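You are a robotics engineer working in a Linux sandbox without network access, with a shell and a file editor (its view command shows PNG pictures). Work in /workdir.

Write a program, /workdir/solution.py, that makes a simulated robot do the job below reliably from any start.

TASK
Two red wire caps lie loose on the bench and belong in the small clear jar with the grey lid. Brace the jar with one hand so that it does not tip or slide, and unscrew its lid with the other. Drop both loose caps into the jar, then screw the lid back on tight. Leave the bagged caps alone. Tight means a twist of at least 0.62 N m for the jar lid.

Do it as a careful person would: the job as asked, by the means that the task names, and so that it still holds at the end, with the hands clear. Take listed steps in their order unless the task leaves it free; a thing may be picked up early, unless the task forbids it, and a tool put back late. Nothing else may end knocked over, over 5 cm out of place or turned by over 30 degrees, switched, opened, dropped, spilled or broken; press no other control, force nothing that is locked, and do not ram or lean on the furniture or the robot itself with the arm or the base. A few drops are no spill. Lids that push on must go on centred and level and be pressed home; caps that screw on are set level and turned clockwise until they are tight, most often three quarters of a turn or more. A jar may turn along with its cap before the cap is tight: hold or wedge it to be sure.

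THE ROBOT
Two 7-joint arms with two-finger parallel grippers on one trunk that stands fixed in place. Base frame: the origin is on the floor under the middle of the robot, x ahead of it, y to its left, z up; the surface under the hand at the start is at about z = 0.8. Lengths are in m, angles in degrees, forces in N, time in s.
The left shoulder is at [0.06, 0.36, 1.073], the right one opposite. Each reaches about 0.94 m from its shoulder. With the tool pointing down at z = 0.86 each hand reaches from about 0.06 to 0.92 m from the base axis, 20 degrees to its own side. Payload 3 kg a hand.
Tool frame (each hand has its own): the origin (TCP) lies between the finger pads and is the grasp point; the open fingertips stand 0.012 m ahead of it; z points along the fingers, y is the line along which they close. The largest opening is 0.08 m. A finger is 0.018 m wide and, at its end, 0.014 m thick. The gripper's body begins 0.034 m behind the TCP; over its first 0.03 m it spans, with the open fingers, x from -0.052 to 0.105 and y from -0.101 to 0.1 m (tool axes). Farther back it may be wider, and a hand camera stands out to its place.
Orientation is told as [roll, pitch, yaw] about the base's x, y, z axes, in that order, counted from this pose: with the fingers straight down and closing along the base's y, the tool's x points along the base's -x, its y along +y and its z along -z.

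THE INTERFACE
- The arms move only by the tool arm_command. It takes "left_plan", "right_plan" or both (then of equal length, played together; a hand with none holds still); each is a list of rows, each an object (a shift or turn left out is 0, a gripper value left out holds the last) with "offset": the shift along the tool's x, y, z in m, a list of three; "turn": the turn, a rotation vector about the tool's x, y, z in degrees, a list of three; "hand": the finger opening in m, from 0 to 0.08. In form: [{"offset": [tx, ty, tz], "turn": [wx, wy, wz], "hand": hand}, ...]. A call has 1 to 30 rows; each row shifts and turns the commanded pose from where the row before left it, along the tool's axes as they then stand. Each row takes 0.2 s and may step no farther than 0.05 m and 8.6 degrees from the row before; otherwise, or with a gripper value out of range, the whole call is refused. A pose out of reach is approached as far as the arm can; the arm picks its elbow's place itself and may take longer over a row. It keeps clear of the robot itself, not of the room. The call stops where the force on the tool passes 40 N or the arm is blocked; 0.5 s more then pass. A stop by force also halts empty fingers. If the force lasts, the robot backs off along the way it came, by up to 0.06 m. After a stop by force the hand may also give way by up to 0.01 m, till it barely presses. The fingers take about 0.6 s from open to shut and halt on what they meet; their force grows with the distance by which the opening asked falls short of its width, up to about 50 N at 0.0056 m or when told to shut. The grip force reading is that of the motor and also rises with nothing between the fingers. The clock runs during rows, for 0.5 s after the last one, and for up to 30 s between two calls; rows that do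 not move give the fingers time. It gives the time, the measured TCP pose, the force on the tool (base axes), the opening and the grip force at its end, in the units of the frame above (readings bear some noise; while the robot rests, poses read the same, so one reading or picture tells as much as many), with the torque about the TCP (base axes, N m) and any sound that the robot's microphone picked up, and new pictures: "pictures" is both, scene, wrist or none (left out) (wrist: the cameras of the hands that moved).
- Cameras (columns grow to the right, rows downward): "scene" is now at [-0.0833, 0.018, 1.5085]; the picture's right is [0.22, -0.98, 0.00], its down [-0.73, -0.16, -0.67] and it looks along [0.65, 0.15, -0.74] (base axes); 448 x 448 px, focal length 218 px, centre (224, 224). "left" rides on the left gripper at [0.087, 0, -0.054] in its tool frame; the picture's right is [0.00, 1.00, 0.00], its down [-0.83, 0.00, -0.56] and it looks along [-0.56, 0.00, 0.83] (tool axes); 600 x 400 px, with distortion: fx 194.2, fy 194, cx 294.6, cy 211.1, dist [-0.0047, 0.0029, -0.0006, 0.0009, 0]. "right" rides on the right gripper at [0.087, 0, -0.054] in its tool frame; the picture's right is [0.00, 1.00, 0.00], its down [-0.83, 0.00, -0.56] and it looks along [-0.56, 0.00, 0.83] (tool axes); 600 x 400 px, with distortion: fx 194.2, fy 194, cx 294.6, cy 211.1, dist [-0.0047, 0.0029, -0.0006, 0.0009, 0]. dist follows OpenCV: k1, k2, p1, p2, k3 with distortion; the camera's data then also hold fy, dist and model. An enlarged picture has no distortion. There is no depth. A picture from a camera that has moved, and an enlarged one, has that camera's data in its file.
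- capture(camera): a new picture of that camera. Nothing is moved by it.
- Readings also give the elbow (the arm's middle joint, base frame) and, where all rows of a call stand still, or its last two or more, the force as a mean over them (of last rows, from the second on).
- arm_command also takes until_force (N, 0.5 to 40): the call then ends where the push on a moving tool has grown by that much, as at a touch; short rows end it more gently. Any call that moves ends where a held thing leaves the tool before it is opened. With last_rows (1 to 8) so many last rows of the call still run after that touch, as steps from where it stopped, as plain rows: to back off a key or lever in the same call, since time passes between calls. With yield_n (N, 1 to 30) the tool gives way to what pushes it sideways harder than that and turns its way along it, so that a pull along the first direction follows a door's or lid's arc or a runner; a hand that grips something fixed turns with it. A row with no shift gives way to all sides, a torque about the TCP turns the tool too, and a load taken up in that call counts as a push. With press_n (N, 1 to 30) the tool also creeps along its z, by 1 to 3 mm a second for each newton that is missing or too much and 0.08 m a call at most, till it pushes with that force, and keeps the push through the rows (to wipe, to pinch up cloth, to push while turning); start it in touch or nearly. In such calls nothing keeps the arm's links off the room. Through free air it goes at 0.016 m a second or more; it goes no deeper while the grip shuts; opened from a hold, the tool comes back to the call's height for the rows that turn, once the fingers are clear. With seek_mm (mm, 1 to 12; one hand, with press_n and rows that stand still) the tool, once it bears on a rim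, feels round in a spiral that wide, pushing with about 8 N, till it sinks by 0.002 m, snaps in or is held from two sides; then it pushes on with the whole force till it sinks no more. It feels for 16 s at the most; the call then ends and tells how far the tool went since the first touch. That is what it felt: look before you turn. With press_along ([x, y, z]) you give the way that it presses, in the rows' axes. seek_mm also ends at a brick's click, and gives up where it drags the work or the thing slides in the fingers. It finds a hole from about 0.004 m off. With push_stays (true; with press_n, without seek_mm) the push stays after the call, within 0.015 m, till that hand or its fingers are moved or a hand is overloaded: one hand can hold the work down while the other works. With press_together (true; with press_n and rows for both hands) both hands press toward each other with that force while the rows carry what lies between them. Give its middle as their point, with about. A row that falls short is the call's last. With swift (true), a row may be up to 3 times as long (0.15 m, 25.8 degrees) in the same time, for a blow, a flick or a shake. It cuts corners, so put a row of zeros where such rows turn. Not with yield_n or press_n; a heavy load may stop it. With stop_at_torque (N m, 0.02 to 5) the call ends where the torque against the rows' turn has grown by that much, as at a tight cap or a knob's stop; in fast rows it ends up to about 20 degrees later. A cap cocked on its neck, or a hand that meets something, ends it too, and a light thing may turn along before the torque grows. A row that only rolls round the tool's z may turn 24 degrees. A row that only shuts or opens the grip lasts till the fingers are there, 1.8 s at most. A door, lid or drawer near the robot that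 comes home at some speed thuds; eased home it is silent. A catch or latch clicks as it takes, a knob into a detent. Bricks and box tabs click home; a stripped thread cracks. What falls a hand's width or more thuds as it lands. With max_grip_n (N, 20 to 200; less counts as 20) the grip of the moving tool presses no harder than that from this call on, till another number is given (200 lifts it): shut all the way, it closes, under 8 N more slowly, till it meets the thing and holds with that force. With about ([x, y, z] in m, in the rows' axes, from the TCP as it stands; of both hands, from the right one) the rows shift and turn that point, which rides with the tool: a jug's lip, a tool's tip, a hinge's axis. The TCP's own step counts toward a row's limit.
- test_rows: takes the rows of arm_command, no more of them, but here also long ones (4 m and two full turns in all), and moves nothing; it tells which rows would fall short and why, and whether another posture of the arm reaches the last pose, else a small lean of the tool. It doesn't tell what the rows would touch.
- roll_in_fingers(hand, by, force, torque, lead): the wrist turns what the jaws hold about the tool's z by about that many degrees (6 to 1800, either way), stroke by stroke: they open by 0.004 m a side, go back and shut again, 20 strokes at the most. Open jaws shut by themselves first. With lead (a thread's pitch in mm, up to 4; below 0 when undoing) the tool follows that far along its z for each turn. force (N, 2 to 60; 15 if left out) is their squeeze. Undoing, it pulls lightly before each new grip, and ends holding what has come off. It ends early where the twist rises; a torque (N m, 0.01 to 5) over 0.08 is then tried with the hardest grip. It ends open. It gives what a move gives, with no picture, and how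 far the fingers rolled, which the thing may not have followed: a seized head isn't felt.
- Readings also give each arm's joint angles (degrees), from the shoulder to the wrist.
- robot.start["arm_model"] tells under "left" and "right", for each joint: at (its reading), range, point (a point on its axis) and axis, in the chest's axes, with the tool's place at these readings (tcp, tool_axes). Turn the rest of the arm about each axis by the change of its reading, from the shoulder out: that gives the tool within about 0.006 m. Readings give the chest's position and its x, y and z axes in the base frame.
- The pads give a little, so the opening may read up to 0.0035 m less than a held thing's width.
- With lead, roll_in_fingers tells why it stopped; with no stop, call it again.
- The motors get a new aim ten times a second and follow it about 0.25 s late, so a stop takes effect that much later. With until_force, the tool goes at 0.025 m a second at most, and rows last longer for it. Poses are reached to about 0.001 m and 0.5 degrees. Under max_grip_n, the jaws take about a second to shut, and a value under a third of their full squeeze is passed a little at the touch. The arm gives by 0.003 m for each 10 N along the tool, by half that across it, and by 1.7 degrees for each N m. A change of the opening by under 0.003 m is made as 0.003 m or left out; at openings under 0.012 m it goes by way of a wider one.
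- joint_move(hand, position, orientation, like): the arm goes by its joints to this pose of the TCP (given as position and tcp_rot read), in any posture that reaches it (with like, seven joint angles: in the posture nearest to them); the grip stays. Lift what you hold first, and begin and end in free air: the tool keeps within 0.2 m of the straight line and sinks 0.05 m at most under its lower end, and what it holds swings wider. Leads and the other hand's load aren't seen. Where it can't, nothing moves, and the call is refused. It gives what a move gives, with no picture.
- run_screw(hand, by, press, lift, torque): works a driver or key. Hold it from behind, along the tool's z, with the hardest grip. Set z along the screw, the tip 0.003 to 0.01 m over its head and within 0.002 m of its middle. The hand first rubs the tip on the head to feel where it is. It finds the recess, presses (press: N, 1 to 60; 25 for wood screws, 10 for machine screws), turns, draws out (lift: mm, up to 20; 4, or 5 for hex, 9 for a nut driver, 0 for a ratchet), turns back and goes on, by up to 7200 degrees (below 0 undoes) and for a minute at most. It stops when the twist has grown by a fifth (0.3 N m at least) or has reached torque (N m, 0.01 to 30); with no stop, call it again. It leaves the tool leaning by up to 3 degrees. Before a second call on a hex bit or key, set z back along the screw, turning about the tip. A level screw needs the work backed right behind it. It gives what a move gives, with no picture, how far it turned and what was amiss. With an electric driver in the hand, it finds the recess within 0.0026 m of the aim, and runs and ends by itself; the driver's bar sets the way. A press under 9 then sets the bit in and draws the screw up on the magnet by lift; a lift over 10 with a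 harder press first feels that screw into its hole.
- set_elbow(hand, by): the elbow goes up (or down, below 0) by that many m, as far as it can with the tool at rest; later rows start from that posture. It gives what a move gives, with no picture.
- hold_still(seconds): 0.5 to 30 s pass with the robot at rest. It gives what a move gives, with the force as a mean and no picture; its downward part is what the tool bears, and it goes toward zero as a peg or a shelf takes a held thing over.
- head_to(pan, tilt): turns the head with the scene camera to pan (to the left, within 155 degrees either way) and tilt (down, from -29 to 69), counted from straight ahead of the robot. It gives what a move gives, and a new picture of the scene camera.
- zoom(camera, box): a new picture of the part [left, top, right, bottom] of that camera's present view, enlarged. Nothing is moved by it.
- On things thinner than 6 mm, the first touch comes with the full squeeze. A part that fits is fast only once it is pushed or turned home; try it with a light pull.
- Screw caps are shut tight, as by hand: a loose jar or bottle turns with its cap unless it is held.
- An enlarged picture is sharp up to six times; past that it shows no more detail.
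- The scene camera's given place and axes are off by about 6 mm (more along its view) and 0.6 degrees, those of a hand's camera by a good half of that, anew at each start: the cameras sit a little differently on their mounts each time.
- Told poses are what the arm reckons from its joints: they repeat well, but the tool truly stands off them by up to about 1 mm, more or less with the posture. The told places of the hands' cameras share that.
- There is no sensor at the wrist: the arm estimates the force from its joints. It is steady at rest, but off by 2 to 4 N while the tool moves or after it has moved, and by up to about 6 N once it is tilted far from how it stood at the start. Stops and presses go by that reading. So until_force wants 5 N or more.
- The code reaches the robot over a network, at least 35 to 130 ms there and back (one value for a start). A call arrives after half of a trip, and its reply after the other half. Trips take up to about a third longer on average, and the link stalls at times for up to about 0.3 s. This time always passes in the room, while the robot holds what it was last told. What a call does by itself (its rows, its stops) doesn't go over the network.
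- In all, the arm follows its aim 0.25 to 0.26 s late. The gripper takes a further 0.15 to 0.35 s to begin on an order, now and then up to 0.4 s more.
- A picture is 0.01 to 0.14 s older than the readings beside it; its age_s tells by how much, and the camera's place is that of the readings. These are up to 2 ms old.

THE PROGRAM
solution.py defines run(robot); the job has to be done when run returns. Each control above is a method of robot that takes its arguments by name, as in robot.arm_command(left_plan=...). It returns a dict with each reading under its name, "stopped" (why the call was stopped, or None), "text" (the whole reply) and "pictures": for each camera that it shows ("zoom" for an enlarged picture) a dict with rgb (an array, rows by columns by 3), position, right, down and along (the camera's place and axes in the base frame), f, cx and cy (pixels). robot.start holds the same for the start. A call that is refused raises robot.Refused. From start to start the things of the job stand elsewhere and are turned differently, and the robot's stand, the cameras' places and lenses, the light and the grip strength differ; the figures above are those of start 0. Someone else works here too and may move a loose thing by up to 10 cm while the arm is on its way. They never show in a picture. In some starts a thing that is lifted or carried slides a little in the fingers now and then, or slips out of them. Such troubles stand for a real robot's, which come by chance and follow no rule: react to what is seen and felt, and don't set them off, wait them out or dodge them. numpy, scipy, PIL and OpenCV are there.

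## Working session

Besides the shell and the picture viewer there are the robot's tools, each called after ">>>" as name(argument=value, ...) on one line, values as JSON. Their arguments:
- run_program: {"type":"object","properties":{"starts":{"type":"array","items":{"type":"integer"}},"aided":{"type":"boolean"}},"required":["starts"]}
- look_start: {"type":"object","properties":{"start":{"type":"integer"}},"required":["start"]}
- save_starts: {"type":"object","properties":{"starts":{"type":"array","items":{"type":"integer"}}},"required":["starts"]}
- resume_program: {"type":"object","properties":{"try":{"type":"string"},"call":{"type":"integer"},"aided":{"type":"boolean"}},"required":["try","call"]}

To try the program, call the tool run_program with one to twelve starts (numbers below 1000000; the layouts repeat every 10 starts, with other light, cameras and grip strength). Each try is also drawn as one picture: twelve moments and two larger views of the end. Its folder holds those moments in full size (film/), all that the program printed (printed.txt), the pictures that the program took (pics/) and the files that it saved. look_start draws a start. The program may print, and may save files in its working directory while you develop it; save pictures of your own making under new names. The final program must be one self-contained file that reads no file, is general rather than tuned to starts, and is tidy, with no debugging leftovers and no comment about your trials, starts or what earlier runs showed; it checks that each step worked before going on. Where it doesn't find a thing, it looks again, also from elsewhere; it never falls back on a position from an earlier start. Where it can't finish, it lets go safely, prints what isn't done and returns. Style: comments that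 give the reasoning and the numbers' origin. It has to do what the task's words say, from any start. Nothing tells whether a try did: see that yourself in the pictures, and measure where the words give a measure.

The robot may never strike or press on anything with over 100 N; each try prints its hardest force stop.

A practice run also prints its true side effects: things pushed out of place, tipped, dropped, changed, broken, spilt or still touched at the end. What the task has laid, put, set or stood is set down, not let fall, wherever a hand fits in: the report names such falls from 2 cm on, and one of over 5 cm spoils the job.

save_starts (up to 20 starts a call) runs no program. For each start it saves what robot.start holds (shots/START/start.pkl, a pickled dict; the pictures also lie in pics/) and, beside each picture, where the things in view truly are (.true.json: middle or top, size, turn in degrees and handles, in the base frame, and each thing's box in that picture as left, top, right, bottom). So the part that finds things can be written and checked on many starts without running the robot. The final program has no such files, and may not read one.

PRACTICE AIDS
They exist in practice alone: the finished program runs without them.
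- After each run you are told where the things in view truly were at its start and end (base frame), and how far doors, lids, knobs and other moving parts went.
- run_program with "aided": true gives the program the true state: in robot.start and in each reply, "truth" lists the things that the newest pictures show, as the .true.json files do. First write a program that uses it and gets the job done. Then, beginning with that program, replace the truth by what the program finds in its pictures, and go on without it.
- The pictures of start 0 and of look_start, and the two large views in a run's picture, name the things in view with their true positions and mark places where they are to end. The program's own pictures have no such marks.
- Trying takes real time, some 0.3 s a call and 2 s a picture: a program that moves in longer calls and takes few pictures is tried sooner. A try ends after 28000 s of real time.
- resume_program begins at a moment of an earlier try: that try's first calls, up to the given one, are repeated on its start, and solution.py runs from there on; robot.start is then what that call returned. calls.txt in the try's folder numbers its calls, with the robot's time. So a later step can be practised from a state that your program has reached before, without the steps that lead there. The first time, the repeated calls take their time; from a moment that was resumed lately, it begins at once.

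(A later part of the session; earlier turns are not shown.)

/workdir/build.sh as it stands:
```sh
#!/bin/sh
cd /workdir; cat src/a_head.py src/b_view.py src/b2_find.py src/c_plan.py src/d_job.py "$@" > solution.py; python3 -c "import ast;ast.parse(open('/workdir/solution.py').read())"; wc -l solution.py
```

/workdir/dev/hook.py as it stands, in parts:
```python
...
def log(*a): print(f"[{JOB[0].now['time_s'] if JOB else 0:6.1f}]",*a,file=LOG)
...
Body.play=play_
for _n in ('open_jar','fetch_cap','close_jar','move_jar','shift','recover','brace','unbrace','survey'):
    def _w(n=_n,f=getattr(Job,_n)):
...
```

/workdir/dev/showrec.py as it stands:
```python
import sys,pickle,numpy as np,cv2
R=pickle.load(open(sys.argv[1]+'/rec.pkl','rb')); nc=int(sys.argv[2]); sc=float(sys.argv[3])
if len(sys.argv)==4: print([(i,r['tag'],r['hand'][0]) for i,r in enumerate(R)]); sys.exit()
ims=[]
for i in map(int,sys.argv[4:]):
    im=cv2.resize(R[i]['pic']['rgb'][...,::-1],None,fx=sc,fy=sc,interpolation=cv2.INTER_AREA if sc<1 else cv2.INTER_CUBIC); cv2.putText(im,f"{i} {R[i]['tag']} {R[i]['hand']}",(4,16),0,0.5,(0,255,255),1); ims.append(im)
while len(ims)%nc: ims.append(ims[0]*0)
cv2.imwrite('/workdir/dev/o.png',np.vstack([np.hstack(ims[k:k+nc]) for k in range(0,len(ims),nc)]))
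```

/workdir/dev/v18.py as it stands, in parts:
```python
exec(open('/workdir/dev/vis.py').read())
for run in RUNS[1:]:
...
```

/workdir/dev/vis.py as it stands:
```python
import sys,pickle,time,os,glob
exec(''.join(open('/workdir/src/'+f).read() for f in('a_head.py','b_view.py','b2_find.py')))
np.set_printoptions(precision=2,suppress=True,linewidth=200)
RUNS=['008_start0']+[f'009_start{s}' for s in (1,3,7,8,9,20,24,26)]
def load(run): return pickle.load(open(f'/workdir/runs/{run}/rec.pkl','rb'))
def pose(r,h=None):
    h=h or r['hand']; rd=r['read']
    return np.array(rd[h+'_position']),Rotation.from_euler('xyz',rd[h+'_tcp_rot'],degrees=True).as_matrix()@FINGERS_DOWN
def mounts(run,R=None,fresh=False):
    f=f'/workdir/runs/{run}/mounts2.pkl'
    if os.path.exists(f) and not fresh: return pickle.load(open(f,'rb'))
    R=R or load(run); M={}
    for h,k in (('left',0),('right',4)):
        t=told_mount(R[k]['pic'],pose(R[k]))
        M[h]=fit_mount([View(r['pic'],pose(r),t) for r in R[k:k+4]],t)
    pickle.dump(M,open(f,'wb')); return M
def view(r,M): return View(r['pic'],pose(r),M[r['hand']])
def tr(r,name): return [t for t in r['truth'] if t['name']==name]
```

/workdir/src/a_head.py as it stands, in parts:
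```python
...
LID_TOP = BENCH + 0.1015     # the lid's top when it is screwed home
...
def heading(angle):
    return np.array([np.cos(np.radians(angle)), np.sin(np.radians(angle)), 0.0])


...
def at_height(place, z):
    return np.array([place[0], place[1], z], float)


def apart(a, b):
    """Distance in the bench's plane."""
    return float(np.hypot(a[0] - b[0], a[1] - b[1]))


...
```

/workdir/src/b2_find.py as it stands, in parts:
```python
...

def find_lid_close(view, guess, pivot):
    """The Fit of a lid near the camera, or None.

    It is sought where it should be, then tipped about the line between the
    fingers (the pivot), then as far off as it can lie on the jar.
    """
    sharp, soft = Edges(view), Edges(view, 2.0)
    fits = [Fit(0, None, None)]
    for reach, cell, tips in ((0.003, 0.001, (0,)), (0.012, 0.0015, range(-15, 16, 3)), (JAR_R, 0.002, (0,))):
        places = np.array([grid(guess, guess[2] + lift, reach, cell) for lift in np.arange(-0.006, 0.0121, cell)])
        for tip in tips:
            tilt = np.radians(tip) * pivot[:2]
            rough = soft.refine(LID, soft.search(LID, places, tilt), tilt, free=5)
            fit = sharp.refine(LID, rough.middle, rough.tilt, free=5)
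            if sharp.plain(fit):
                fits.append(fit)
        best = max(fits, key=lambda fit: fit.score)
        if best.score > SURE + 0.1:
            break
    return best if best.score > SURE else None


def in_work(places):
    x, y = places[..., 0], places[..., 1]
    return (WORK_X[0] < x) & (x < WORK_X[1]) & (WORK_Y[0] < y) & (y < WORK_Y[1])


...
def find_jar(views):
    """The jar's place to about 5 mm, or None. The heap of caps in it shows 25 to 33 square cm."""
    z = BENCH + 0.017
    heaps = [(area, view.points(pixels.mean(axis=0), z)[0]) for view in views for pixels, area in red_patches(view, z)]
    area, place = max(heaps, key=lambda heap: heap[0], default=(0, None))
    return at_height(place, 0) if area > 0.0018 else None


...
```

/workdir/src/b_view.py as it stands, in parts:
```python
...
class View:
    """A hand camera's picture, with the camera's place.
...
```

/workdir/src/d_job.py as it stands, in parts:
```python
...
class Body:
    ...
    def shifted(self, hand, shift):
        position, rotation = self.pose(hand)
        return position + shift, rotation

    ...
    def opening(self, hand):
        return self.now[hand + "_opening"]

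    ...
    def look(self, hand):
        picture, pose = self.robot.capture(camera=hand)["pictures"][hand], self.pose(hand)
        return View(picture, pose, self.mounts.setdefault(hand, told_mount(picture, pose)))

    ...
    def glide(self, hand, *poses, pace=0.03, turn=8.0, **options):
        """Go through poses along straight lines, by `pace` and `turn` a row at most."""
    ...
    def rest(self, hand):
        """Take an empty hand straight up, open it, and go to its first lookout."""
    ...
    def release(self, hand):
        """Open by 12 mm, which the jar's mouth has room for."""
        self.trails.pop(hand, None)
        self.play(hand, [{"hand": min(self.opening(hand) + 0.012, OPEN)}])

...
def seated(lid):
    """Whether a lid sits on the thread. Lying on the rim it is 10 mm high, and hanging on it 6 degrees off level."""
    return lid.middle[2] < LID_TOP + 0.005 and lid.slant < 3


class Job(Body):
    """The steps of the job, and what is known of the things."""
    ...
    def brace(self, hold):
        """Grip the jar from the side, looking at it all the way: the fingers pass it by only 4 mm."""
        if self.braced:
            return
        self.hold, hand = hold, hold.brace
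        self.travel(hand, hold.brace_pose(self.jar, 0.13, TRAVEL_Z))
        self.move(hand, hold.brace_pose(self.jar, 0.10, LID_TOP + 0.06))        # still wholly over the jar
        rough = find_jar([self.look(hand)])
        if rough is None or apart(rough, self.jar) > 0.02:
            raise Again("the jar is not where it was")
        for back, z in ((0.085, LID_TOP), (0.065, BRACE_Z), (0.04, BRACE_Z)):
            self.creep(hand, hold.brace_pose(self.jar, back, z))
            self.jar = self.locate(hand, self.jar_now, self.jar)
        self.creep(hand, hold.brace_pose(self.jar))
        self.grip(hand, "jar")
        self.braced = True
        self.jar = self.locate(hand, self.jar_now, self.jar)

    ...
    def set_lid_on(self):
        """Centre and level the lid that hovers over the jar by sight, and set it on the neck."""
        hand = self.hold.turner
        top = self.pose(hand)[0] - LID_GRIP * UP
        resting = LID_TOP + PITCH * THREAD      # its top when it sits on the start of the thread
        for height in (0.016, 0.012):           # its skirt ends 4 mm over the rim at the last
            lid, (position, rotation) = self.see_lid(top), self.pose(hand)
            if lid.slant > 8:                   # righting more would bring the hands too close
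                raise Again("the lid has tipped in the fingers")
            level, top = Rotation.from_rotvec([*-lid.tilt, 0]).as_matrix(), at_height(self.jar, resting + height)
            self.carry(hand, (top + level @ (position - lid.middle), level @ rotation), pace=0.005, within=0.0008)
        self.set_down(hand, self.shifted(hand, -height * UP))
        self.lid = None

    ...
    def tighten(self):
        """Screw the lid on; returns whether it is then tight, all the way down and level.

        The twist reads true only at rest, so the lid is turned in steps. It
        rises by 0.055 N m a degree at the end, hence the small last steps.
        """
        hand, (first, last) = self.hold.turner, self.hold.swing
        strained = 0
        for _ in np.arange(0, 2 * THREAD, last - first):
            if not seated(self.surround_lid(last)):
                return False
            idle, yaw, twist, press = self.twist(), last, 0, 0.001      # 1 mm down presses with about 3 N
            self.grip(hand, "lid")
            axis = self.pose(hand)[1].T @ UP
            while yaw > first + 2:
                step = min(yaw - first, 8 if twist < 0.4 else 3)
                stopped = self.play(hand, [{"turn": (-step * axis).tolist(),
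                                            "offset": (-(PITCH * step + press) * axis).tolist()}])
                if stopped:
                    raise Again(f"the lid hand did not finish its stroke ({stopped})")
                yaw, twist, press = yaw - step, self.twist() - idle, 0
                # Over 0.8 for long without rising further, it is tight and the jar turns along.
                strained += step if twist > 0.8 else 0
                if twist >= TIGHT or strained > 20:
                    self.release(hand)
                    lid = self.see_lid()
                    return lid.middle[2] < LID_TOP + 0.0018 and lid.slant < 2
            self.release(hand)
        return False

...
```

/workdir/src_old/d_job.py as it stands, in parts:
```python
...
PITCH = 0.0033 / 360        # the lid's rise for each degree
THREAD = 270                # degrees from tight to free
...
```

>>> run_program(starts=[2,5,0], aided=true)

```text
start 2: the program ran to its end; ended at 336 s after 249 calls; force stops 0; side effects: none; picture: runs/011_start2/film.png
truly, at the start (base frame, m): plastic jar middle [0.857, -0.044, 0.849], turned -34.0 degrees; wire cap middle [0.641, 0.358, 0.811], turned 179.0 degrees; wire cap middle [0.719, -0.038, 0.811], turned 44.0 degrees; jar lid middle [0.857, -0.044, 0.894], turned -34.0 degrees
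truly, at the end (base frame, m): plastic jar middle [0.859, -0.042, 0.849], turned -36.0 degrees
Both caps are in the jar, and its lid is tight.
t 335.7 cpu 18

start 5: the program ran to its end; ended at 318 s after 224 calls; force stops 0; side effects: none; picture: runs/011_start5/film.png
truly, at the start (base frame, m): plastic jar middle [0.557, -0.05, 0.849], turned 88.0 degrees; wire cap middle [0.638, 0.232, 0.811], turned -162.0 degrees; wire cap middle [0.826, 0.193, 0.811], turned -27.0 degrees; jar lid middle [0.557, -0.05, 0.894], turned 88.0 degrees; cord hank middle [0.955, -0.208, 1.28], turned 90.0 degrees; cord hank middle [0.968, -0.333, 1.274], turned 90.0 degrees; cord hank middle [0.954, -0.101, 1.27], turned 90.0 degrees; cord hank middle [0.96, 0.223, 1.276], turned 90.0 degrees; cord hank middle [0.963, 0.347, 1.264], turned 90.0 degrees; cord hank middle [0.954, 0.115, 1.267], turned 90.0 degrees; cord hank middle [0.955, 0.005, 1.273], turned 90.0 degrees
truly, at the end (base frame, m): plastic jar middle [0.549, -0.056, 0.849], turned 85.0 degrees; wire cap middle [0.554, -0.041, 0.832], turned 159.0 degrees; wire cap middle [0.543, -0.07, 0.834], turned 32.0 degrees; jar lid middle [0.549, -0.056, 0.894], turned 158.0 degrees
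Both caps are in the jar, and its lid is tight.
t 317.4 cpu 15

start 0: the program ran to its end; ended at 319 s after 218 calls; force stops 0; side effects: none; picture: runs/011_start0/film.png
truly, at the start (base frame, m): plastic jar middle [0.663, -0.162, 0.849], turned 78.0 degrees; wire cap middle [0.544, 0.478, 0.811], turned -49.0 degrees; wire cap middle [0.747, 0.234, 0.811], turned 141.0 degrees; jar lid middle [0.663, -0.162, 0.894], turned 78.0 degrees
truly, at the end (base frame, m): plastic jar middle [0.663, -0.16, 0.849], turned 79.0 degrees; wire cap middle [0.659, -0.145, 0.832], turned -115.0 degrees; wire cap middle [0.643, -0.156, 0.833], turned 74.0 degrees; jar lid middle [0.663, -0.16, 0.895], turned 154.0 degrees
Both caps are in the jar, and its lid is tight.
t 318.4 cpu 17
```

```bash
cd /workdir; cut -c1-230 runs/011_start2/log.txt
```

```text
[  17.9] #3 fit_mount [ 5.1  1.1 -1. ] [ 0.63 -0.24  0.12] 1.4s
[  35.7] #7 fit_mount [-1.7 -4.2  0.4] [-0.14  0.17  0.17] 1.4s
[  35.7] == survey
[  35.7] #9 find_jar [ 0.859  -0.0418] err [2.  2.2] true yaw -34.0 tilt 0 0.0s
[  35.7] #9 find_caps [([0.641, 0.358], None, 'err [ 0.3 -0.5] true yaw 179.0 tilt 0'), ([0.719, -0.038], None, 'err [0.1 0. ] true yaw 44.0 tilt 0')] 0.0s
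[  35.7] == open_jar
[  35.7] #9 plan_hold [ 0.859  -0.0418] None 0.5s
[  35.7] == move_jar
[  35.7] == shift
[  35.7] #9 plan_hold [ 0.76 -0.16] None 0.1s
[  35.7] #9 plan_hold [0.76 0.08] Hold(brace='right', yaw=97.15229514128234, near=38.0, far=30.0) 0.1s
[  35.7] #9 plan_shift [ 0.859  -0.0418]->[0.76 0.08] left z [ 0.7  -0.08 -0.71] yaw 173 0.1s
[  42.8] #10 find_round pick_up jar [ 0.8575 -0.0439] sc 0.92 err [0.5 0.1] true yaw -34.0 tilt 0 0.0s
[  44.0] #11 find_round pick_up jar [ 0.8575 -0.0439] sc 0.71 err [0.5 0.1] true yaw -34.0 tilt 0 0.0s
[  49.7]    grip pick_up left  [ 0.8578 -0.0443  0.8997] 0.0707 F [0.7, -1.2, 3.1]  
[  56.3]    glide set_down left stopped in row 6 (left hand): the force on the tool changed by as much as was asked; the c [0.7607 0.0805 0.8999] 0.0707 F [0.5, -1.4, -0.2]  
[  57.4]    release set_down left  [0.7606 0.0805 0.8999] 0.0799 F [0.5, -1.3, -0.5]  
[  62.5] == survey
[  62.5] #13 find_jar [0.758  0.0806] err [-2.   0.6] true yaw -34.0 tilt 0 0.0s
[  62.5] #13 find_caps [([0.642, 0.358], None, 'err [0.9 0.5] true yaw 179.0 tilt 0'), ([0.717, -0.039], None, 'err [-1.9 -1.1] true yaw 44.0 tilt 0')] 0.0s
[  62.5] == open_jar
[  62.5] #13 plan_hold [0.758  0.0806] Hold(brace='right', yaw=97.26095720663054, near=38.0, far=30.0) 0.1s
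[  62.5] #13 plan_lid [0.7377 0.2393] left z [ 0.08 -0.41 -0.91] yaw -79 0.0s
[  62.5] == brace
[  67.2] #14 find_jar [0.7607 0.0694] err [  0.7 -10.6] true yaw -34.0 tilt 0 0.0s
[  70.4] #15 find_round brace jar [0.7603 0.0798] sc 0.90 err [ 0.3 -0.2] true yaw -34.0 tilt 0 0.0s
[  73.1] #16 find_round brace jar [0.7605 0.0801] sc 0.76 err [0.5 0.1] true yaw -34.0 tilt 0 0.1s
[  74.8] #17 find_round brace jar [0.7602 0.0803] sc 0.88 err [0.2 0.3] true yaw -34.0 tilt 0 0.1s
[  78.3]    grip brace right  [0.7614 0.0749 0.8576] 0.0692 F [0.1, 2.3, -2.7]  
[  78.3] #18 find_round brace jar [0.7607 0.0807] sc 0.87 err [-0.3  0.7] true yaw -34.0 tilt 0 0.1s
[  82.5] #19 find_lid_close [0.7605 0.0807] h -0.2 sl 0.2 sc 0.78 n 1 err [-0.5  0.7 -0.4] true yaw -34.0 tilt 0 jar [0.761, 0.08] -34.0 0.1s
[  87.8]    grip unscrew left  [0.7611 0.0805 0.905 ] 0.0699 F [-0.2, -0.2, 0.8] tw 0.06 
[  90.4]    glide unscrew left  [0.7606 0.0813 0.9058] 0.0699 F [1.1, -2.3, 2.8] tw -0.04 
[  91.5]    release unscrew left  [0.7606 0.0813 0.9049] 0.0799 F [-1.0, -0.3, 1.2] tw 0.10 
[  91.5] #20 find_lid_close [0.7607 0.0801] h 0.6 sl 0.8 sc 0.57 n 13 err [ 0.7  0.1 -0.7] true yaw 34.0 tilt 0 jar [0.76, 0.08] -34.0 2.3s
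[  98.0]    grip unscrew left  [0.7607 0.0802 0.9052] 0.071 F [-0.5, -1.6, 1.3] tw 0.12 
[ 100.7]    glide unscrew left  [0.7611 0.0797 0.9066] 0.071 F [2.9, -1.8, 1.7] tw -0.06 
[ 101.8]    release unscrew left  [0.7601 0.0798 0.9053] 0.0799 F [0.7, -0.8, 1.1] tw 0.09 
[ 101.8] #21 find_lid_close [0.7605 0.08  ] h 1.4 sl 0.7 sc 0.65 n 1 err [-0.5  0.  -0.9] true yaw 102.0 tilt 0 jar [0.761, 0.08] -34.0 0.2s
[ 106.8]    grip unscrew left  [0.7606 0.0791 0.9063] 0.071 F [1.2, -1.8, 0.2] tw -0.03 
[ 109.3]    glide unscrew left  [0.7615 0.0807 0.9074] 0.071 F [3.9, -2.3, 1.9] tw -0.10 
[ 110.4]    release unscrew left  [0.7603 0.0807 0.9064] 0.0799 F [1.1, -0.8, 0.0] tw -0.04 
[ 110.4] #22 find_lid_close [0.7607 0.0805] h 2.0 sl 0.2 sc 0.70 n 1 err [ 0.7  0.5 -0.2] true yaw 170.0 tilt 0 jar [0.76, 0.08] -34.0 0.2s
[ 114.9]    grip unscrew left  [0.7609 0.0805 0.907 ] 0.0699 F [-0.5, -0.5, 0.6] tw 0.03 
[ 117.4]    glide unscrew left  [0.7608 0.0805 0.9079] 0.0699 F [1.5, -1.8, 2.1] tw 0.09 
[ 118.3]    release unscrew left  [0.7611 0.0805 0.9067] 0.0799 F [0.4, -1.0, 0.3] tw 0.01 
[ 118.3] #23 find_lid_close [0.7603 0.0807] h 3.0 sl 0.1 sc 0.65 n 1 err [ 0.3  0.7 -0.3] true yaw -122.0 tilt 0 jar [0.761, 0.08] -34.0 0.2s
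[ 122.7]    grip unscrew left  [0.76   0.0811 0.9078] 0.071 F [2.5, 0.3, 0.5] tw 0.02 
[ 125.3]    glide unscrew left  [0.7603 0.0814 0.9082] 0.071 F [3.0, -0.9, 0.4] tw 0.11 
[ 127.2]    glide unscrew left  [0.7597 0.0795 0.9283] 0.071 F [-0.2, -1.3, -1.1] tw 0.07 
[ 134.3]    glide set_down left stopped in row 8 (left hand): the force on the tool changed by as much as was asked; the c [0.738  0.2394 0.817 ] 0.071 F [0.3, -1.7, 2.4] tw 0.04 
[ 135.4]    release set_down left  [0.7379 0.2393 0.8169] 0.0799 F [0.4, -1.7, 1.0] tw 0.04 
[ 140.1] == unbrace
[ 147.9] == survey
[ 147.9] #25 find_jar [0.7606 0.0802] err [0.6 0.2] true yaw -35.0 tilt 0 0.0s
[ 147.9] #25 find_lid [0.7358 0.2361] sc [0.95 0.87] err [1.8 0.1] true yaw -88.0 tilt 0 1.5s
[ 147.9] #25 find_caps [([0.642, 0.358], None, 'err [1.2 0.3] true yaw 179.0 tilt 0'), ([0.717, -0.04], None, 'err [-2.1 -1.6] true yaw 44.0 tilt 0')] 0.0s
[ 147.9] == fetch_cap
[ 147.9] #25 plan_cap right z [ 0.  0. -1.] yaw 26 0.1s
[ 154.8] #26 find_caps [([0.718, -0.039], None, 'err [-0.7 -0.7] true yaw 44.0 tilt 0')] 0.0s
[ 156.0] #27 find_caps [([0.718, -0.039], None, 'err [-0.9 -0.5] true yaw 44.0 tilt 0')] 0.0s
[ 161.6]    grip grip_cap right  [ 0.7183 -0.0387  0.8137] 0.0089 F [0.8, 0.5, -0.1]  
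[ 166.0] #28 find_round g jar [0.7607 0.0803] sc 0.79 err [0.7 0.3] true yaw -35.0 tilt 0 0.1s
[ 176.8] == survey
[ 176.8] #30 find_jar [0.7619 0.0792] err [ 1.9 -0.8] true yaw -35.0 tilt 0 0.0s
[ 176.8] #30 find_lid [0.7358 0.2361] sc [0.96 0.87] err [1.8 0.1] true yaw -88.0 tilt 0 1.4s
[ 176.8] #30 find_caps [([0.642, 0.358], None, 'err [1.3 0.2] true yaw 179.0 tilt 0')] 0.0s
[ 176.8] == fetch_cap
[ 176.8] #30 plan_cap left z [ 0.  0. -1.] yaw -0 0.0s
[ 182.6] #31 find_caps [([0.642, 0.359], None, 'err [0.7 0.5] true yaw 179.0 tilt 0')] 0.0s
[ 183.8] #32 find_caps [([0.642, 0.359], None, 'err [0.9 0.6] true yaw 179.0 tilt 0')] 0.0s
[ 189.3]    grip grip_cap left  [0.6414 0.3589 0.8137] 0.0096 F [0.7, -0.1, 1.8]  
[ 196.1] #33 find_round g jar [0.7614 0.0806] sc 0.73 err [1.4 0.6] true yaw -35.0 tilt 0 0.1s
[ 206.7] == survey
[ 206.7] #35 find_jar [0.7615 0.0789] err [ 1.5 -1.1] true yaw -35.0 tilt 0 0.0s
[ 206.7] #35 find_lid [0.7357 0.236 ] sc [0.96 0.86] err [1.7 0. ] true yaw -88.0 tilt 0 1.6s
[ 206.7] #35 find_caps [] 0.0s
[ 206.7] == close_jar
[ 206.7] #35 plan_lid [0.7357 0.236 ] left z [ 0.08 -0.41 -0.91] yaw -79 0.0s
[ 206.7] == brace
[ 212.7] #36 find_jar [0.7614 0.0698] err [  1.4 -10.2] true yaw -35.0 tilt 0 0.0s
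[ 215.9] #37 find_round brace jar [0.7606 0.0801] sc 0.76 err [0.6 0.1] true yaw -35.0 tilt 0 0.1s
[ 218.5] #38 find_round brace jar [0.7606 0.0802] sc 0.84 err [0.6 0.2] true yaw -35.0 tilt 0 0.1s
[ 220.4] #39 find_round brace jar [0.7606 0.0804] sc 0.82 err [0.6 0.4] true yaw -35.0 tilt 0 0.1s
[ 224.9]    grip brace right  [0.7617 0.0748 0.8576] 0.0688 F [-1.6, 1.9, -3.6]  
[ 224.9] #40 find_round brace jar [0.7608 0.0806] sc 0.87 err [-0.2  0.6] true yaw -35.0 tilt 0 0.1s
[ 229.1] #41 find_round pick_up lid [0.7348 0.2372] sc 0.97 err [0.8 1.2] true yaw -88.0 tilt 0 0.0s
[ 230.1] #42 find_round pick_up lid [0.7346 0.2367] sc 0.93 err [0.6 0.7] true yaw -88.0 tilt 0 0.0s
[ 234.1]    grip pick_up left  [0.7344 0.2366 0.8166] 0.071 F [0.0, -1.1, 0.6] tw 0.03 
[ 238.8] #43 find_lid_close [0.7601 0.0805] h 23.6 sl 2.4 sc 0.59 n 13 err [0.1 0.5 0.4] true yaw -53.0 tilt 0 jar [0.761, 0.08] -35.0 2.7s
[ 242.5] #44 find_lid_close [0.7605 0.0808] h 18.0 sl 1.9 sc 0.69 n 1 err [-0.5  0.8 -0.3] true yaw -53.0 tilt 2 jar [0.761, 0.08] -35.0 0.2s
[ 245.7]    glide set_down left  [0.7621 0.0796 0.9074] 0.071 F [-1.5, -0.1, 6.4] tw 0.17 
[ 247.2]    release set_down left  [0.7621 0.08   0.9074] 0.0799 F [-0.4, -0.7, 2.2] tw 0.17 
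[ 247.2] #45 find_lid_close [0.7609 0.0808] h 2.5 sl 0.2 sc 0.67 n 1 err [-0.1  0.8 -0.8] true yaw -53.0 tilt 0 jar [0.761, 0.08] -35.0 0.2s
[ 250.6]    grip tighten left  [0.7609 0.0812 0.9067] 0.071 F [-1.2, -1.0, 2.0] tw 0.10 
 0.19/0.33 0.04/0.27 0.17/0.12 0.09/0.19 -0.10/0.36 -0.15/0.20 -0.07/0.16 0.15/-0.00 -0.06/0.09[ 258.7] #46 find_lid_close [0.7608 0.0807] h 1.7 sl 0.2 sc 0.68 n 1 err [-0.2  0.7 -0.6] true yaw -122.0 tilt 0 jar [0.761, 0.08] -35.
[ 262.9]    grip tighten left  [0.761  0.0812 0.907 ] 0.0699 F [-0.8, -1.3, -1.7] tw 0.05 
 0.07/0.03 0.06/0.07 0.22/0.09 0.23/0.07 0.04/0.10 -0.16/0.10 0.11/0.14 -0.16/0.18 -0.03/0.18[ 270.5] #47 find_lid_close [0.7609 0.0803] h 1.1 sl 0.3 sc 0.74 n 1 err [-0.1  0.3 -0.1] true yaw 171.0 tilt 0 jar [0.761, 0.08] -35.0 0
[ 275.3]    grip tighten left  [0.7611 0.0807 0.9053] 0.071 F [0.5, -1.9, 0.1] tw 0.01 
 0.18/0.38 0.11/0.39 -0.03/0.35 0.15/0.35 0.22/0.25 -0.02/0.22 0.10/0.20 -0.04/0.18 -0.04/0.22[ 284.2] #48 find_lid_close [0.7611 0.08  ] h 0.3 sl 0.5 sc 0.73 n 1 err [ 0.1 -0.   0. ] true yaw 103.0 tilt 0 jar [0.761, 0.08] -35.0 
[ 288.7]    grip tighten left  [0.7613 0.0799 0.9039] 0.0707 F [0.4, 0.2, 0.3] tw 0.15 
 0.11/0.37 0.18/0.44 0.12/0.40 0.07/0.22 0.02/0.31 0.45/0.69 0.50/0.87 0.64/0.96 0.81/1.17 0.84/1.19 1.09/1.23[ 298.2] #49 find_lid_close [0.7606 0.0804] h -0.5 sl 0.1 sc 0.70 n 1 err [-0.4  0.4 -0.7] true yaw 44.0 tilt 0 jar [0.7
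[ 305.0] == unbrace
[ 312.8] == survey
[ 312.8] #51 find_jar [0.762  0.0777] err [ 1.  -2.3] true yaw -36.0 tilt 0 0.0s
[ 312.8] #51 find_caps [] 0.0s
[ 312.8] == shift
[ 312.8] #51 plan_shift [0.762  0.0777]->[ 0.859  -0.0418] left z [ 0.71 -0.02 -0.71] yaw 178 0.1s
[ 317.2] #52 find_round pick_up jar [0.7613 0.0806] sc 0.92 err [0.3 0.6] true yaw 44.0 tilt 0 0.0s
[ 318.3] #53 find_round pick_up jar [0.7612 0.0803] sc 0.66 err [0.2 0.3] true yaw 44.0 tilt 0 0.0s
[ 322.5]    grip pick_up left  [0.7614 0.0802 0.8993] 0.0707 F [0.1, -1.6, 1.1]  
[ 328.9]    glide set_down left  [ 0.8594 -0.0424  0.8992] 0.0707 F [-0.6, -0.9, 4.3]  
[ 330.4]    release set_down left  [ 0.8594 -0.0424  0.899 ] 0.0799 F [-1.0, -0.5, 1.6]  
[ 335.7] == survey
[ 335.7] #55 find_jar [ 0.8624 -0.0482] err [ 3.4 -6.2] true yaw -36.0 tilt 0 0.0s
[ 335.7] #55 find_caps [] 0.0s
```

View /workdir/runs/011_start2/film.png

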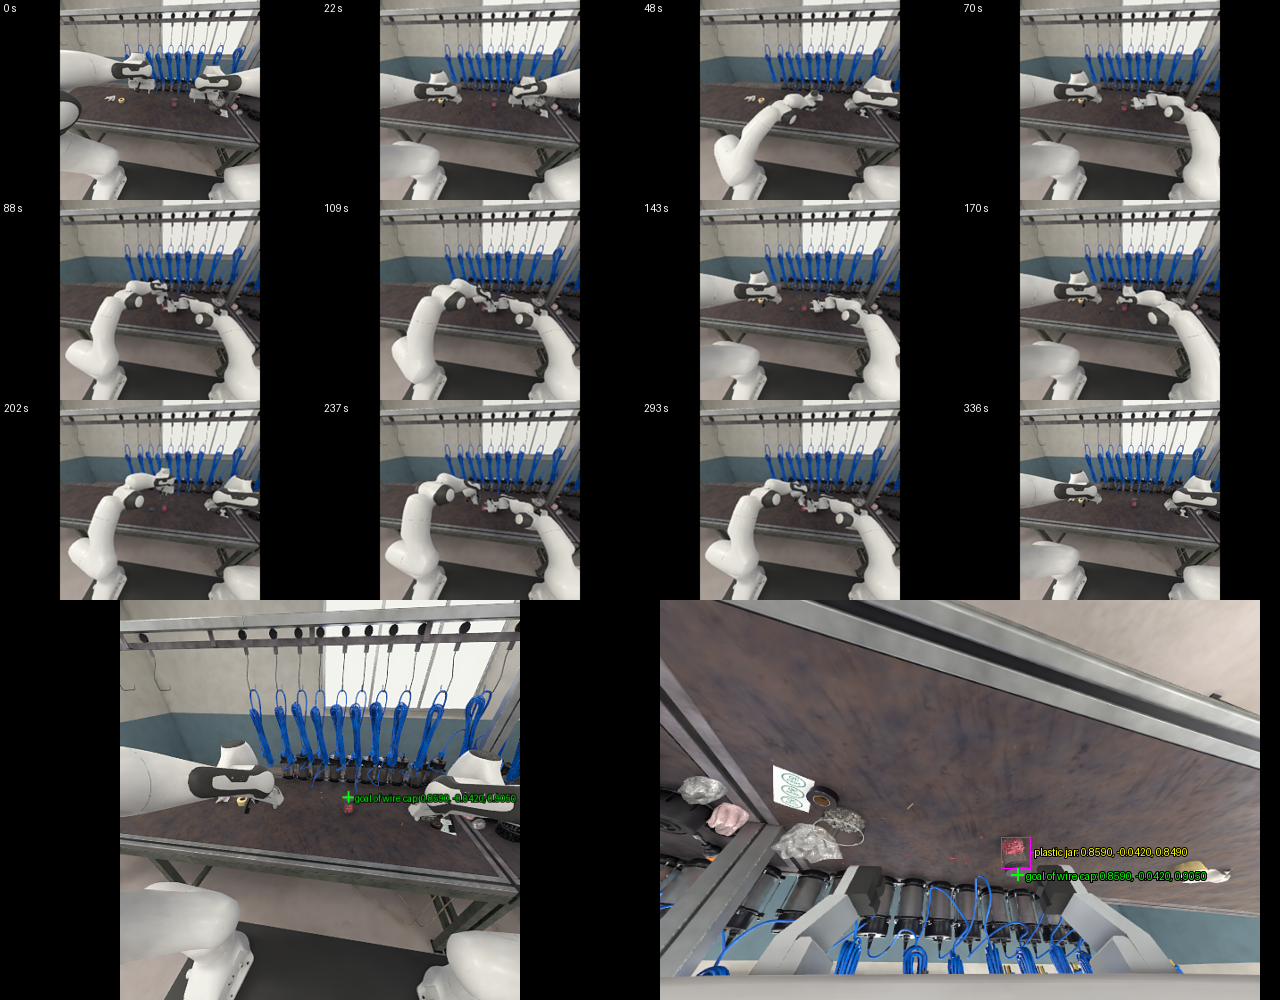

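```bash
cd /workdir && grep -E "find_lid_close|find_jar|unbrace|glide unscrew|grip brace|find_round brace" runs/011_start5/log.txt | sed -E 's/^ [-0-9. \/]+\[/[/' | cut -c1-190; echo; grep -E "find_lid_close" runs/011_start0/log.txt | sed -E 's/^ [-0-9. \/]+\[/[/' | cut -c1-170; python3 dev/showrec.py runs/011_start2 2 1 20 43 45 49
```

```text
[  38.7] #9 find_jar [ 0.5538 -0.051 ] err [-3.2 -1. ] true yaw 88.0 tilt 0 0.0s
[  44.7] #10 find_jar [ 0.556  -0.0588] err [-1.  -8.8] true yaw 88.0 tilt 0 0.0s
[  48.1] #11 find_round brace jar [ 0.5573 -0.0504] sc 0.89 err [ 0.3 -0.4] true yaw 88.0 tilt 0 0.0s
[  50.9] #12 find_round brace jar [ 0.5566 -0.0514] sc 0.63 err [-0.4 -1.4] true yaw 88.0 tilt 0 0.1s
[  52.8] #13 find_round brace jar [ 0.5566 -0.0514] sc 0.74 err [-0.4 -1.4] true yaw 88.0 tilt 0 0.0s
[  56.6]    grip brace right  [ 0.5568 -0.0577  0.8592] 0.0708 F [-1.4, 1.7, -0.2]  
[  56.6] #14 find_round brace jar [ 0.5571 -0.0492] sc 0.71 err [ 0.1 -0.2] true yaw 88.0 tilt 1 0.1s
[  61.2] #15 find_lid_close [ 0.5572 -0.0489] h -0.2 sl 1.0 sc 0.81 n 1 err [ 0.2  0.1 -0.5] true yaw 88.0 tilt 1 jar [0.557, -0.05] 88.0 0.1s
[  69.6]    glide unscrew left  [ 0.5569 -0.0496  0.9048] 0.0707 F [-1.7, 1.8, -4.8] tw -0.13 
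[  70.8] #16 find_lid_close [ 0.5577 -0.0493] h 0.6 sl 1.2 sc 0.63 n 1 err [ 0.7 -0.3 -0.7] true yaw 156.0 tilt 1 jar [0.557, -0.05] 88.0 0.1s
[  77.7]    glide unscrew left  [ 0.5578 -0.0497  0.9058] 0.0704 F [-2.2, 1.6, -4.3] tw -0.05 
[  79.2] #17 find_lid_close [ 0.5581 -0.0496] h 1.4 sl 1.2 sc 0.70 n 1 err [ 0.1  0.4 -0.8] true yaw -135.0 tilt 1 jar [0.558, -0.051] 88.0 0.1s
[  87.1]    glide unscrew left  [ 0.5579 -0.0498  0.9068] 0.0712 F [-4.3, -0.9, -0.2] tw -0.05 
[  88.6] #18 find_lid_close [ 0.5577 -0.0493] h 2.0 sl 0.9 sc 0.68 n 1 err [ 0.7  0.7 -0.3] true yaw -66.0 tilt 1 jar [0.557, -0.051] 89.0 0.1s
[  96.9]    glide unscrew left  [ 0.5577 -0.0489  0.9076] 0.0707 F [0.4, -1.8, -0.7] tw 0.02 
[  97.9] #19 find_lid_close [ 0.5577 -0.049 ] h 2.7 sl 0.8 sc 0.67 n 1 err [ 0.7  0.  -0.5] true yaw 2.0 tilt 1 jar [0.557, -0.05] 89.0 0.2s
[ 105.1]    glide unscrew left  [ 0.5571 -0.0493  0.9082] 0.0704 F [-4.5, 0.7, -2.7] tw 0.10 
[ 107.2]    glide unscrew left  [ 0.5578 -0.0495  0.9278] 0.0704 F [0.9, 0.0, -3.0] tw 0.05 
[ 120.4] == unbrace
[ 128.4] #21 find_jar [ 0.5501 -0.0546] err [-2.9 -1.6] true yaw 87.0 tilt 0 0.0s
[ 160.4] #26 find_jar [ 0.5509 -0.0534] err [-2.1 -0.4] true yaw 87.0 tilt 0 0.0s
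[ 195.9] #31 find_jar [ 0.5511 -0.0532] err [-1.9 -0.2] true yaw 87.0 tilt 0 0.0s
[ 202.0] #32 find_jar [ 0.5516 -0.0637] err [ -1.4 -10.7] true yaw 87.0 tilt 0 0.0s
[ 206.2] #33 find_round brace jar [ 0.5534 -0.0537] sc 0.74 err [ 0.4 -0.7] true yaw 87.0 tilt 0 0.1s
[ 209.1] #34 find_round brace jar [ 0.5535 -0.0545] sc 0.76 err [ 0.5 -1.5] true yaw 87.0 tilt 0 0.1s
[ 210.9] #35 find_round brace jar [ 0.553  -0.0539] sc 0.80 err [-0.  -0.9] true yaw 87.0 tilt 0 0.1s
[ 214.9]    grip brace right  [ 0.5531 -0.0598  0.8579] 0.0707 F [-3.4, 0.6, 0.2]  
[ 214.9] #36 find_round brace jar [ 0.5534 -0.0535] sc 0.83 err [ 0.4 -0.5] true yaw 87.0 tilt 0 0.1s
[ 230.3] #39 find_lid_close [ 0.5533 -0.054 ] h 24.2 sl 0.5 sc 0.61 n 1 err [ 0.3  0.  -0. ] true yaw 71.0 tilt 1 jar [0.553, -0.054] 87.0 0.1s
[ 232.5] #40 find_lid_close [ 0.5538 -0.0526] h 18.5 sl 0.1 sc 0.57 n 13 err [ 0.8 -0.6  0.3] true yaw 71.0 tilt 0 jar [0.553, -0.053] 87.0 2.6s
[ 239.7] #41 find_lid_close [ 0.5534 -0.0535] h 2.6 sl 0.0 sc 0.68 n 1 err [ 0.4 -0.5 -0.7] true yaw 71.0 tilt 0 jar [0.553, -0.054] 87.0 0.1s
[ 252.3] #42 find_lid_close [ 0.5531 -0.0533] h 1.8 sl 0.2 sc 0.65 n 1 err [ 0.1 -0.3 -0.5] true yaw 4.0 tilt 0 jar [0.553, -0.054] 87.0 0.1s
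[ 266.9] #43 find_lid_close [ 0.553  -0.0531] h 0.9 sl 0.1 sc 0.64 n 1 err [ 0.  -0.1 -0.4] true yaw -65.0 tilt 1 jar [0.553, -0.054] 87.0 0.1s
[ 280.9] #44 find_lid_close [ 0.5531 -0.0533] h 0.4 sl 0.5 sc 0.66 n 1 err [ 0.1 -0.3 -0.9] true yaw -133.0 tilt 1 jar [0.553, -0.054] 87.0 0.1s
[ 296.0] #45 find_lid_close [ 0.5531 -0.0531] h -0.4 sl 0.5 sc 0.65 n 1 err [ 0.1 -0.1 -0.7] true yaw 163.0 tilt 1 jar [0.553, -0.054] 87.0 0.2s
[ 302.4] #46 find_lid_close [ 0.5531 -0.053 ] h -0.3 sl 0.8 sc 0.67 n 1 err [ 0.1  0.  -0.6] true yaw 160.0 tilt 1 jar [0.553, -0.054] 87.0 0.1s
[ 309.5] == unbrace
[ 317.4] #48 find_jar [ 0.5468 -0.0574] err [-2.2 -1.4] true yaw 85.0 tilt 0 0.0s

[  60.2] #15 find_lid_close [ 0.663  -0.1623] h -0.4 sl 0.5 sc 0.84 n 1 err [-0.  -1.3 -0.7] true yaw 78.0 tilt 0 jar [0.663, -0.161] 78.0 0.2s
[  69.8] #16 find_lid_close [ 0.6627 -0.1625] h -0.4 sl 1.0 sc 0.76 n 1 err [-0.3 -1.5 -0.6] true yaw 147.0 tilt 0 jar [0.663, -0.162] 78.0 0.2s
[  78.1] #17 find_lid_close [ 0.6629 -0.1625] h 0.8 sl 1.7 sc 0.78 n 1 err [-0.1 -1.5 -0.4] true yaw -145.0 tilt 0 jar [0.663, -0.162] 78.0 0.1s
[  86.6] #18 find_lid_close [ 0.6623 -0.1626] h 1.5 sl 1.1 sc 0.82 n 1 err [-0.7 -1.6 -0.7] true yaw -77.0 tilt 0 jar [0.663, -0.162] 78.0 0.1s
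[  94.9] #19 find_lid_close [ 0.6626 -0.1625] h 2.1 sl 1.1 sc 0.79 n 1 err [ 0.6 -0.5 -1.1] true yaw -9.0 tilt 0 jar [0.663, -0.162] 78.0 0.2s
[ 232.9] #39 find_lid_close [ 0.6628 -0.1629] h 23.6 sl 1.7 sc 0.75 n 1 err [-0.2 -1.9 -0.6] true yaw 59.0 tilt 0 jar [0.663, -0.161] 79.0 0.2s
[ 235.2] #40 find_lid_close [ 0.6625 -0.161 ] h 19.7 sl 0.7 sc 0.75 n 1 err [-0.5 -1.  -0.5] true yaw 59.0 tilt 1 jar [0.663, -0.161] 79.0 0.1s
[ 240.3] #41 find_lid_close [ 0.6632 -0.1619] h 2.2 sl 0.8 sc 0.80 n 1 err [ 0.2 -0.9 -1.1] true yaw 59.0 tilt 0 jar [0.663, -0.161] 79.0 0.1s
[ 252.6] #42 find_lid_close [ 0.6629 -0.1612] h 2.2 sl 1.2 sc 0.65 n 12 err [-0.1 -0.2 -0. ] true yaw -9.0 tilt 0 jar [0.663, -0.161] 79.0 2.3s
[ 268.9] #43 find_lid_close [ 0.663  -0.1611] h 1.5 sl 1.2 sc 0.70 n 1 err [-0.  -0.1  0.2] true yaw -77.0 tilt 0 jar [0.663, -0.16] 79.0 0.1s
[ 283.2] #44 find_lid_close [ 0.6629 -0.1607] h 0.6 sl 1.0 sc 0.60 n 13 err [-0.1  0.3  0.4] true yaw -144.0 tilt 0 jar [0.663, -0.16] 79.0 2.5s
[ 302.1] #45 find_lid_close [ 0.6629 -0.1611] h 0.1 sl 1.1 sc 0.71 n 1 err [-0.1 -0.1 -0.1] true yaw 154.0 tilt 0 jar [0.663, -0.161] 79.0 0.2s
```

View /workdir/dev/o.png

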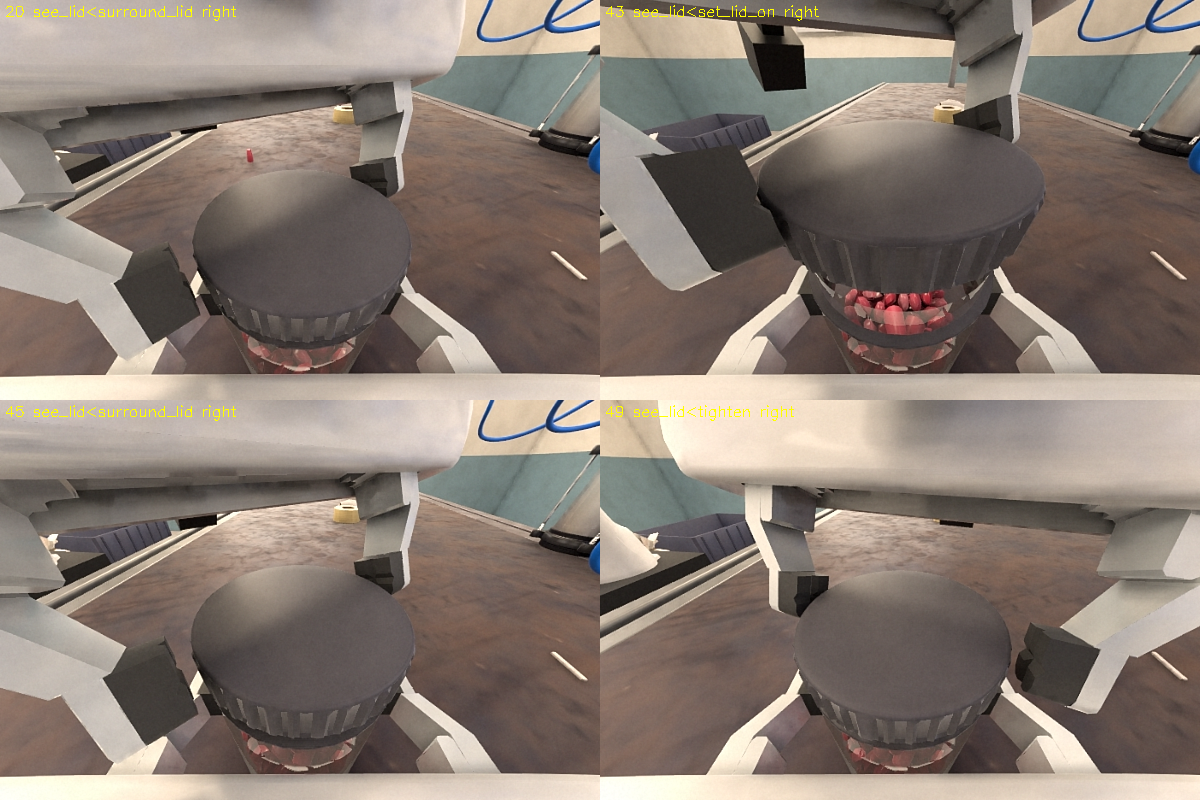

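```bash
cd /workdir && cat >> dev/vis.py <<'EOF'
def view2(r): return View(r['pic'],pose(r),r['mount'])
EOF
cat > dev/v19.py <<'EOF'
exec(open('/workdir/dev/vis.py').read())
SURE=0.0
src=open('/workdir/src/b2_find.py').read()
src=src[src.index('def find_lid_close'):src.index('def in_work')].replace('if best.score > SURE + 0.1:','if False:')
exec(src)
out=[]
for run in RUNS[1:]:
    R=load(run); M=mounts(run,R)
    for r in R:
        if r['tag']=='braced' and r['open']:
            f=find_lid_close(view(r,M),at_height(tr(r,'plastic jar')[0]['centre'],LID_TOP),np.array([1.,0,0])); out.append(f and round(f.score,2))
print(out)
EOF
python3 dev/v19.py
```

```text
[None, None, None, None, None, None, None, None, None, None, None, None, None, None, None, None]
```

```bash
cd /workdir && python3 - <<'EOF'
p='src/b2_find.py'; s=open(p).read()
s=s.replace('''        if best.score > SURE + 0.1:
            break
    return best if best.score > SURE else None
''','''        if best.score > SURE + 0.05:
            break
    return best if best.score > SURE - 0.1 else None    # with a plain top, a fainter edge will do
''')
open(p,'w').write(s)
p='src/d_job.py'; s=open(p).read()
s=s.replace('''        rough = find_jar([self.look(hand)])
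        if rough is None or apart(rough, self.jar) > 0.02:
''','''        rough = find_jar([self.look(hand)])         # from the side, the heap seems 1 cm nearer than it is
        if rough is None or apart(rough + 0.01 * heading(hold.yaw), self.jar) > 0.02:
''')
s=s.replace('''            level, top = Rotation.from_rotvec([*-lid.tilt, 0]).as_matrix(), at_height(self.jar, resting + height)
''','''            # The picture errs by up to 2.5 degrees, and that much the lid settles by itself.
            level = Rotation.from_rotvec([*-lid.tilt, 0]).as_matrix() if lid.slant > 2.5 else np.eye(3)
            top = at_height(self.jar, resting + height)
''')
s=s.replace('''                    return lid.middle[2] < LID_TOP + 0.0018 and lid.slant < 2
''','''                    return seated(lid) and lid.middle[2] < LID_TOP + 0.6 * PITCH * THREAD
''')
open(p,'w').write(s)
p='dev/hook.py'; s=open(p).read()
s=s.replace('''for _n in ('open_jar',''','''def _tj(self,hand,what):
    r=self.robot.capture(camera=hand); t=[t for t in r.get('truth',[]) if t['name']=='plastic jar']
    log('   UB',what,t and (t[0]['centre'],t[0]['yaw'],t[0]['tilt']),self.pose(hand)[0],self.opening(hand),self.now[hand+'_force'],self.joints_(hand))
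Job.joints_=lambda s,h:s.now[h+'_joint angles']
def _unbrace(self):
    hand,self.braced=self.hold.brace,False
    _tj(self,hand,'before'); self.release(hand); _tj(self,hand,'released')
    self.glide(hand,self.shifted(hand,-0.075*heading(self.hold.yaw)),pace=0.005 if self.tight else 0.015); _tj(self,hand,'out'); self.rest(hand)
Job.unbrace=_unbrace
for _n in ('open_jar',''')
open(p,'w').write(s)
EOF
./build.sh dev/hook.py
```

```text
1415 solution.py
```

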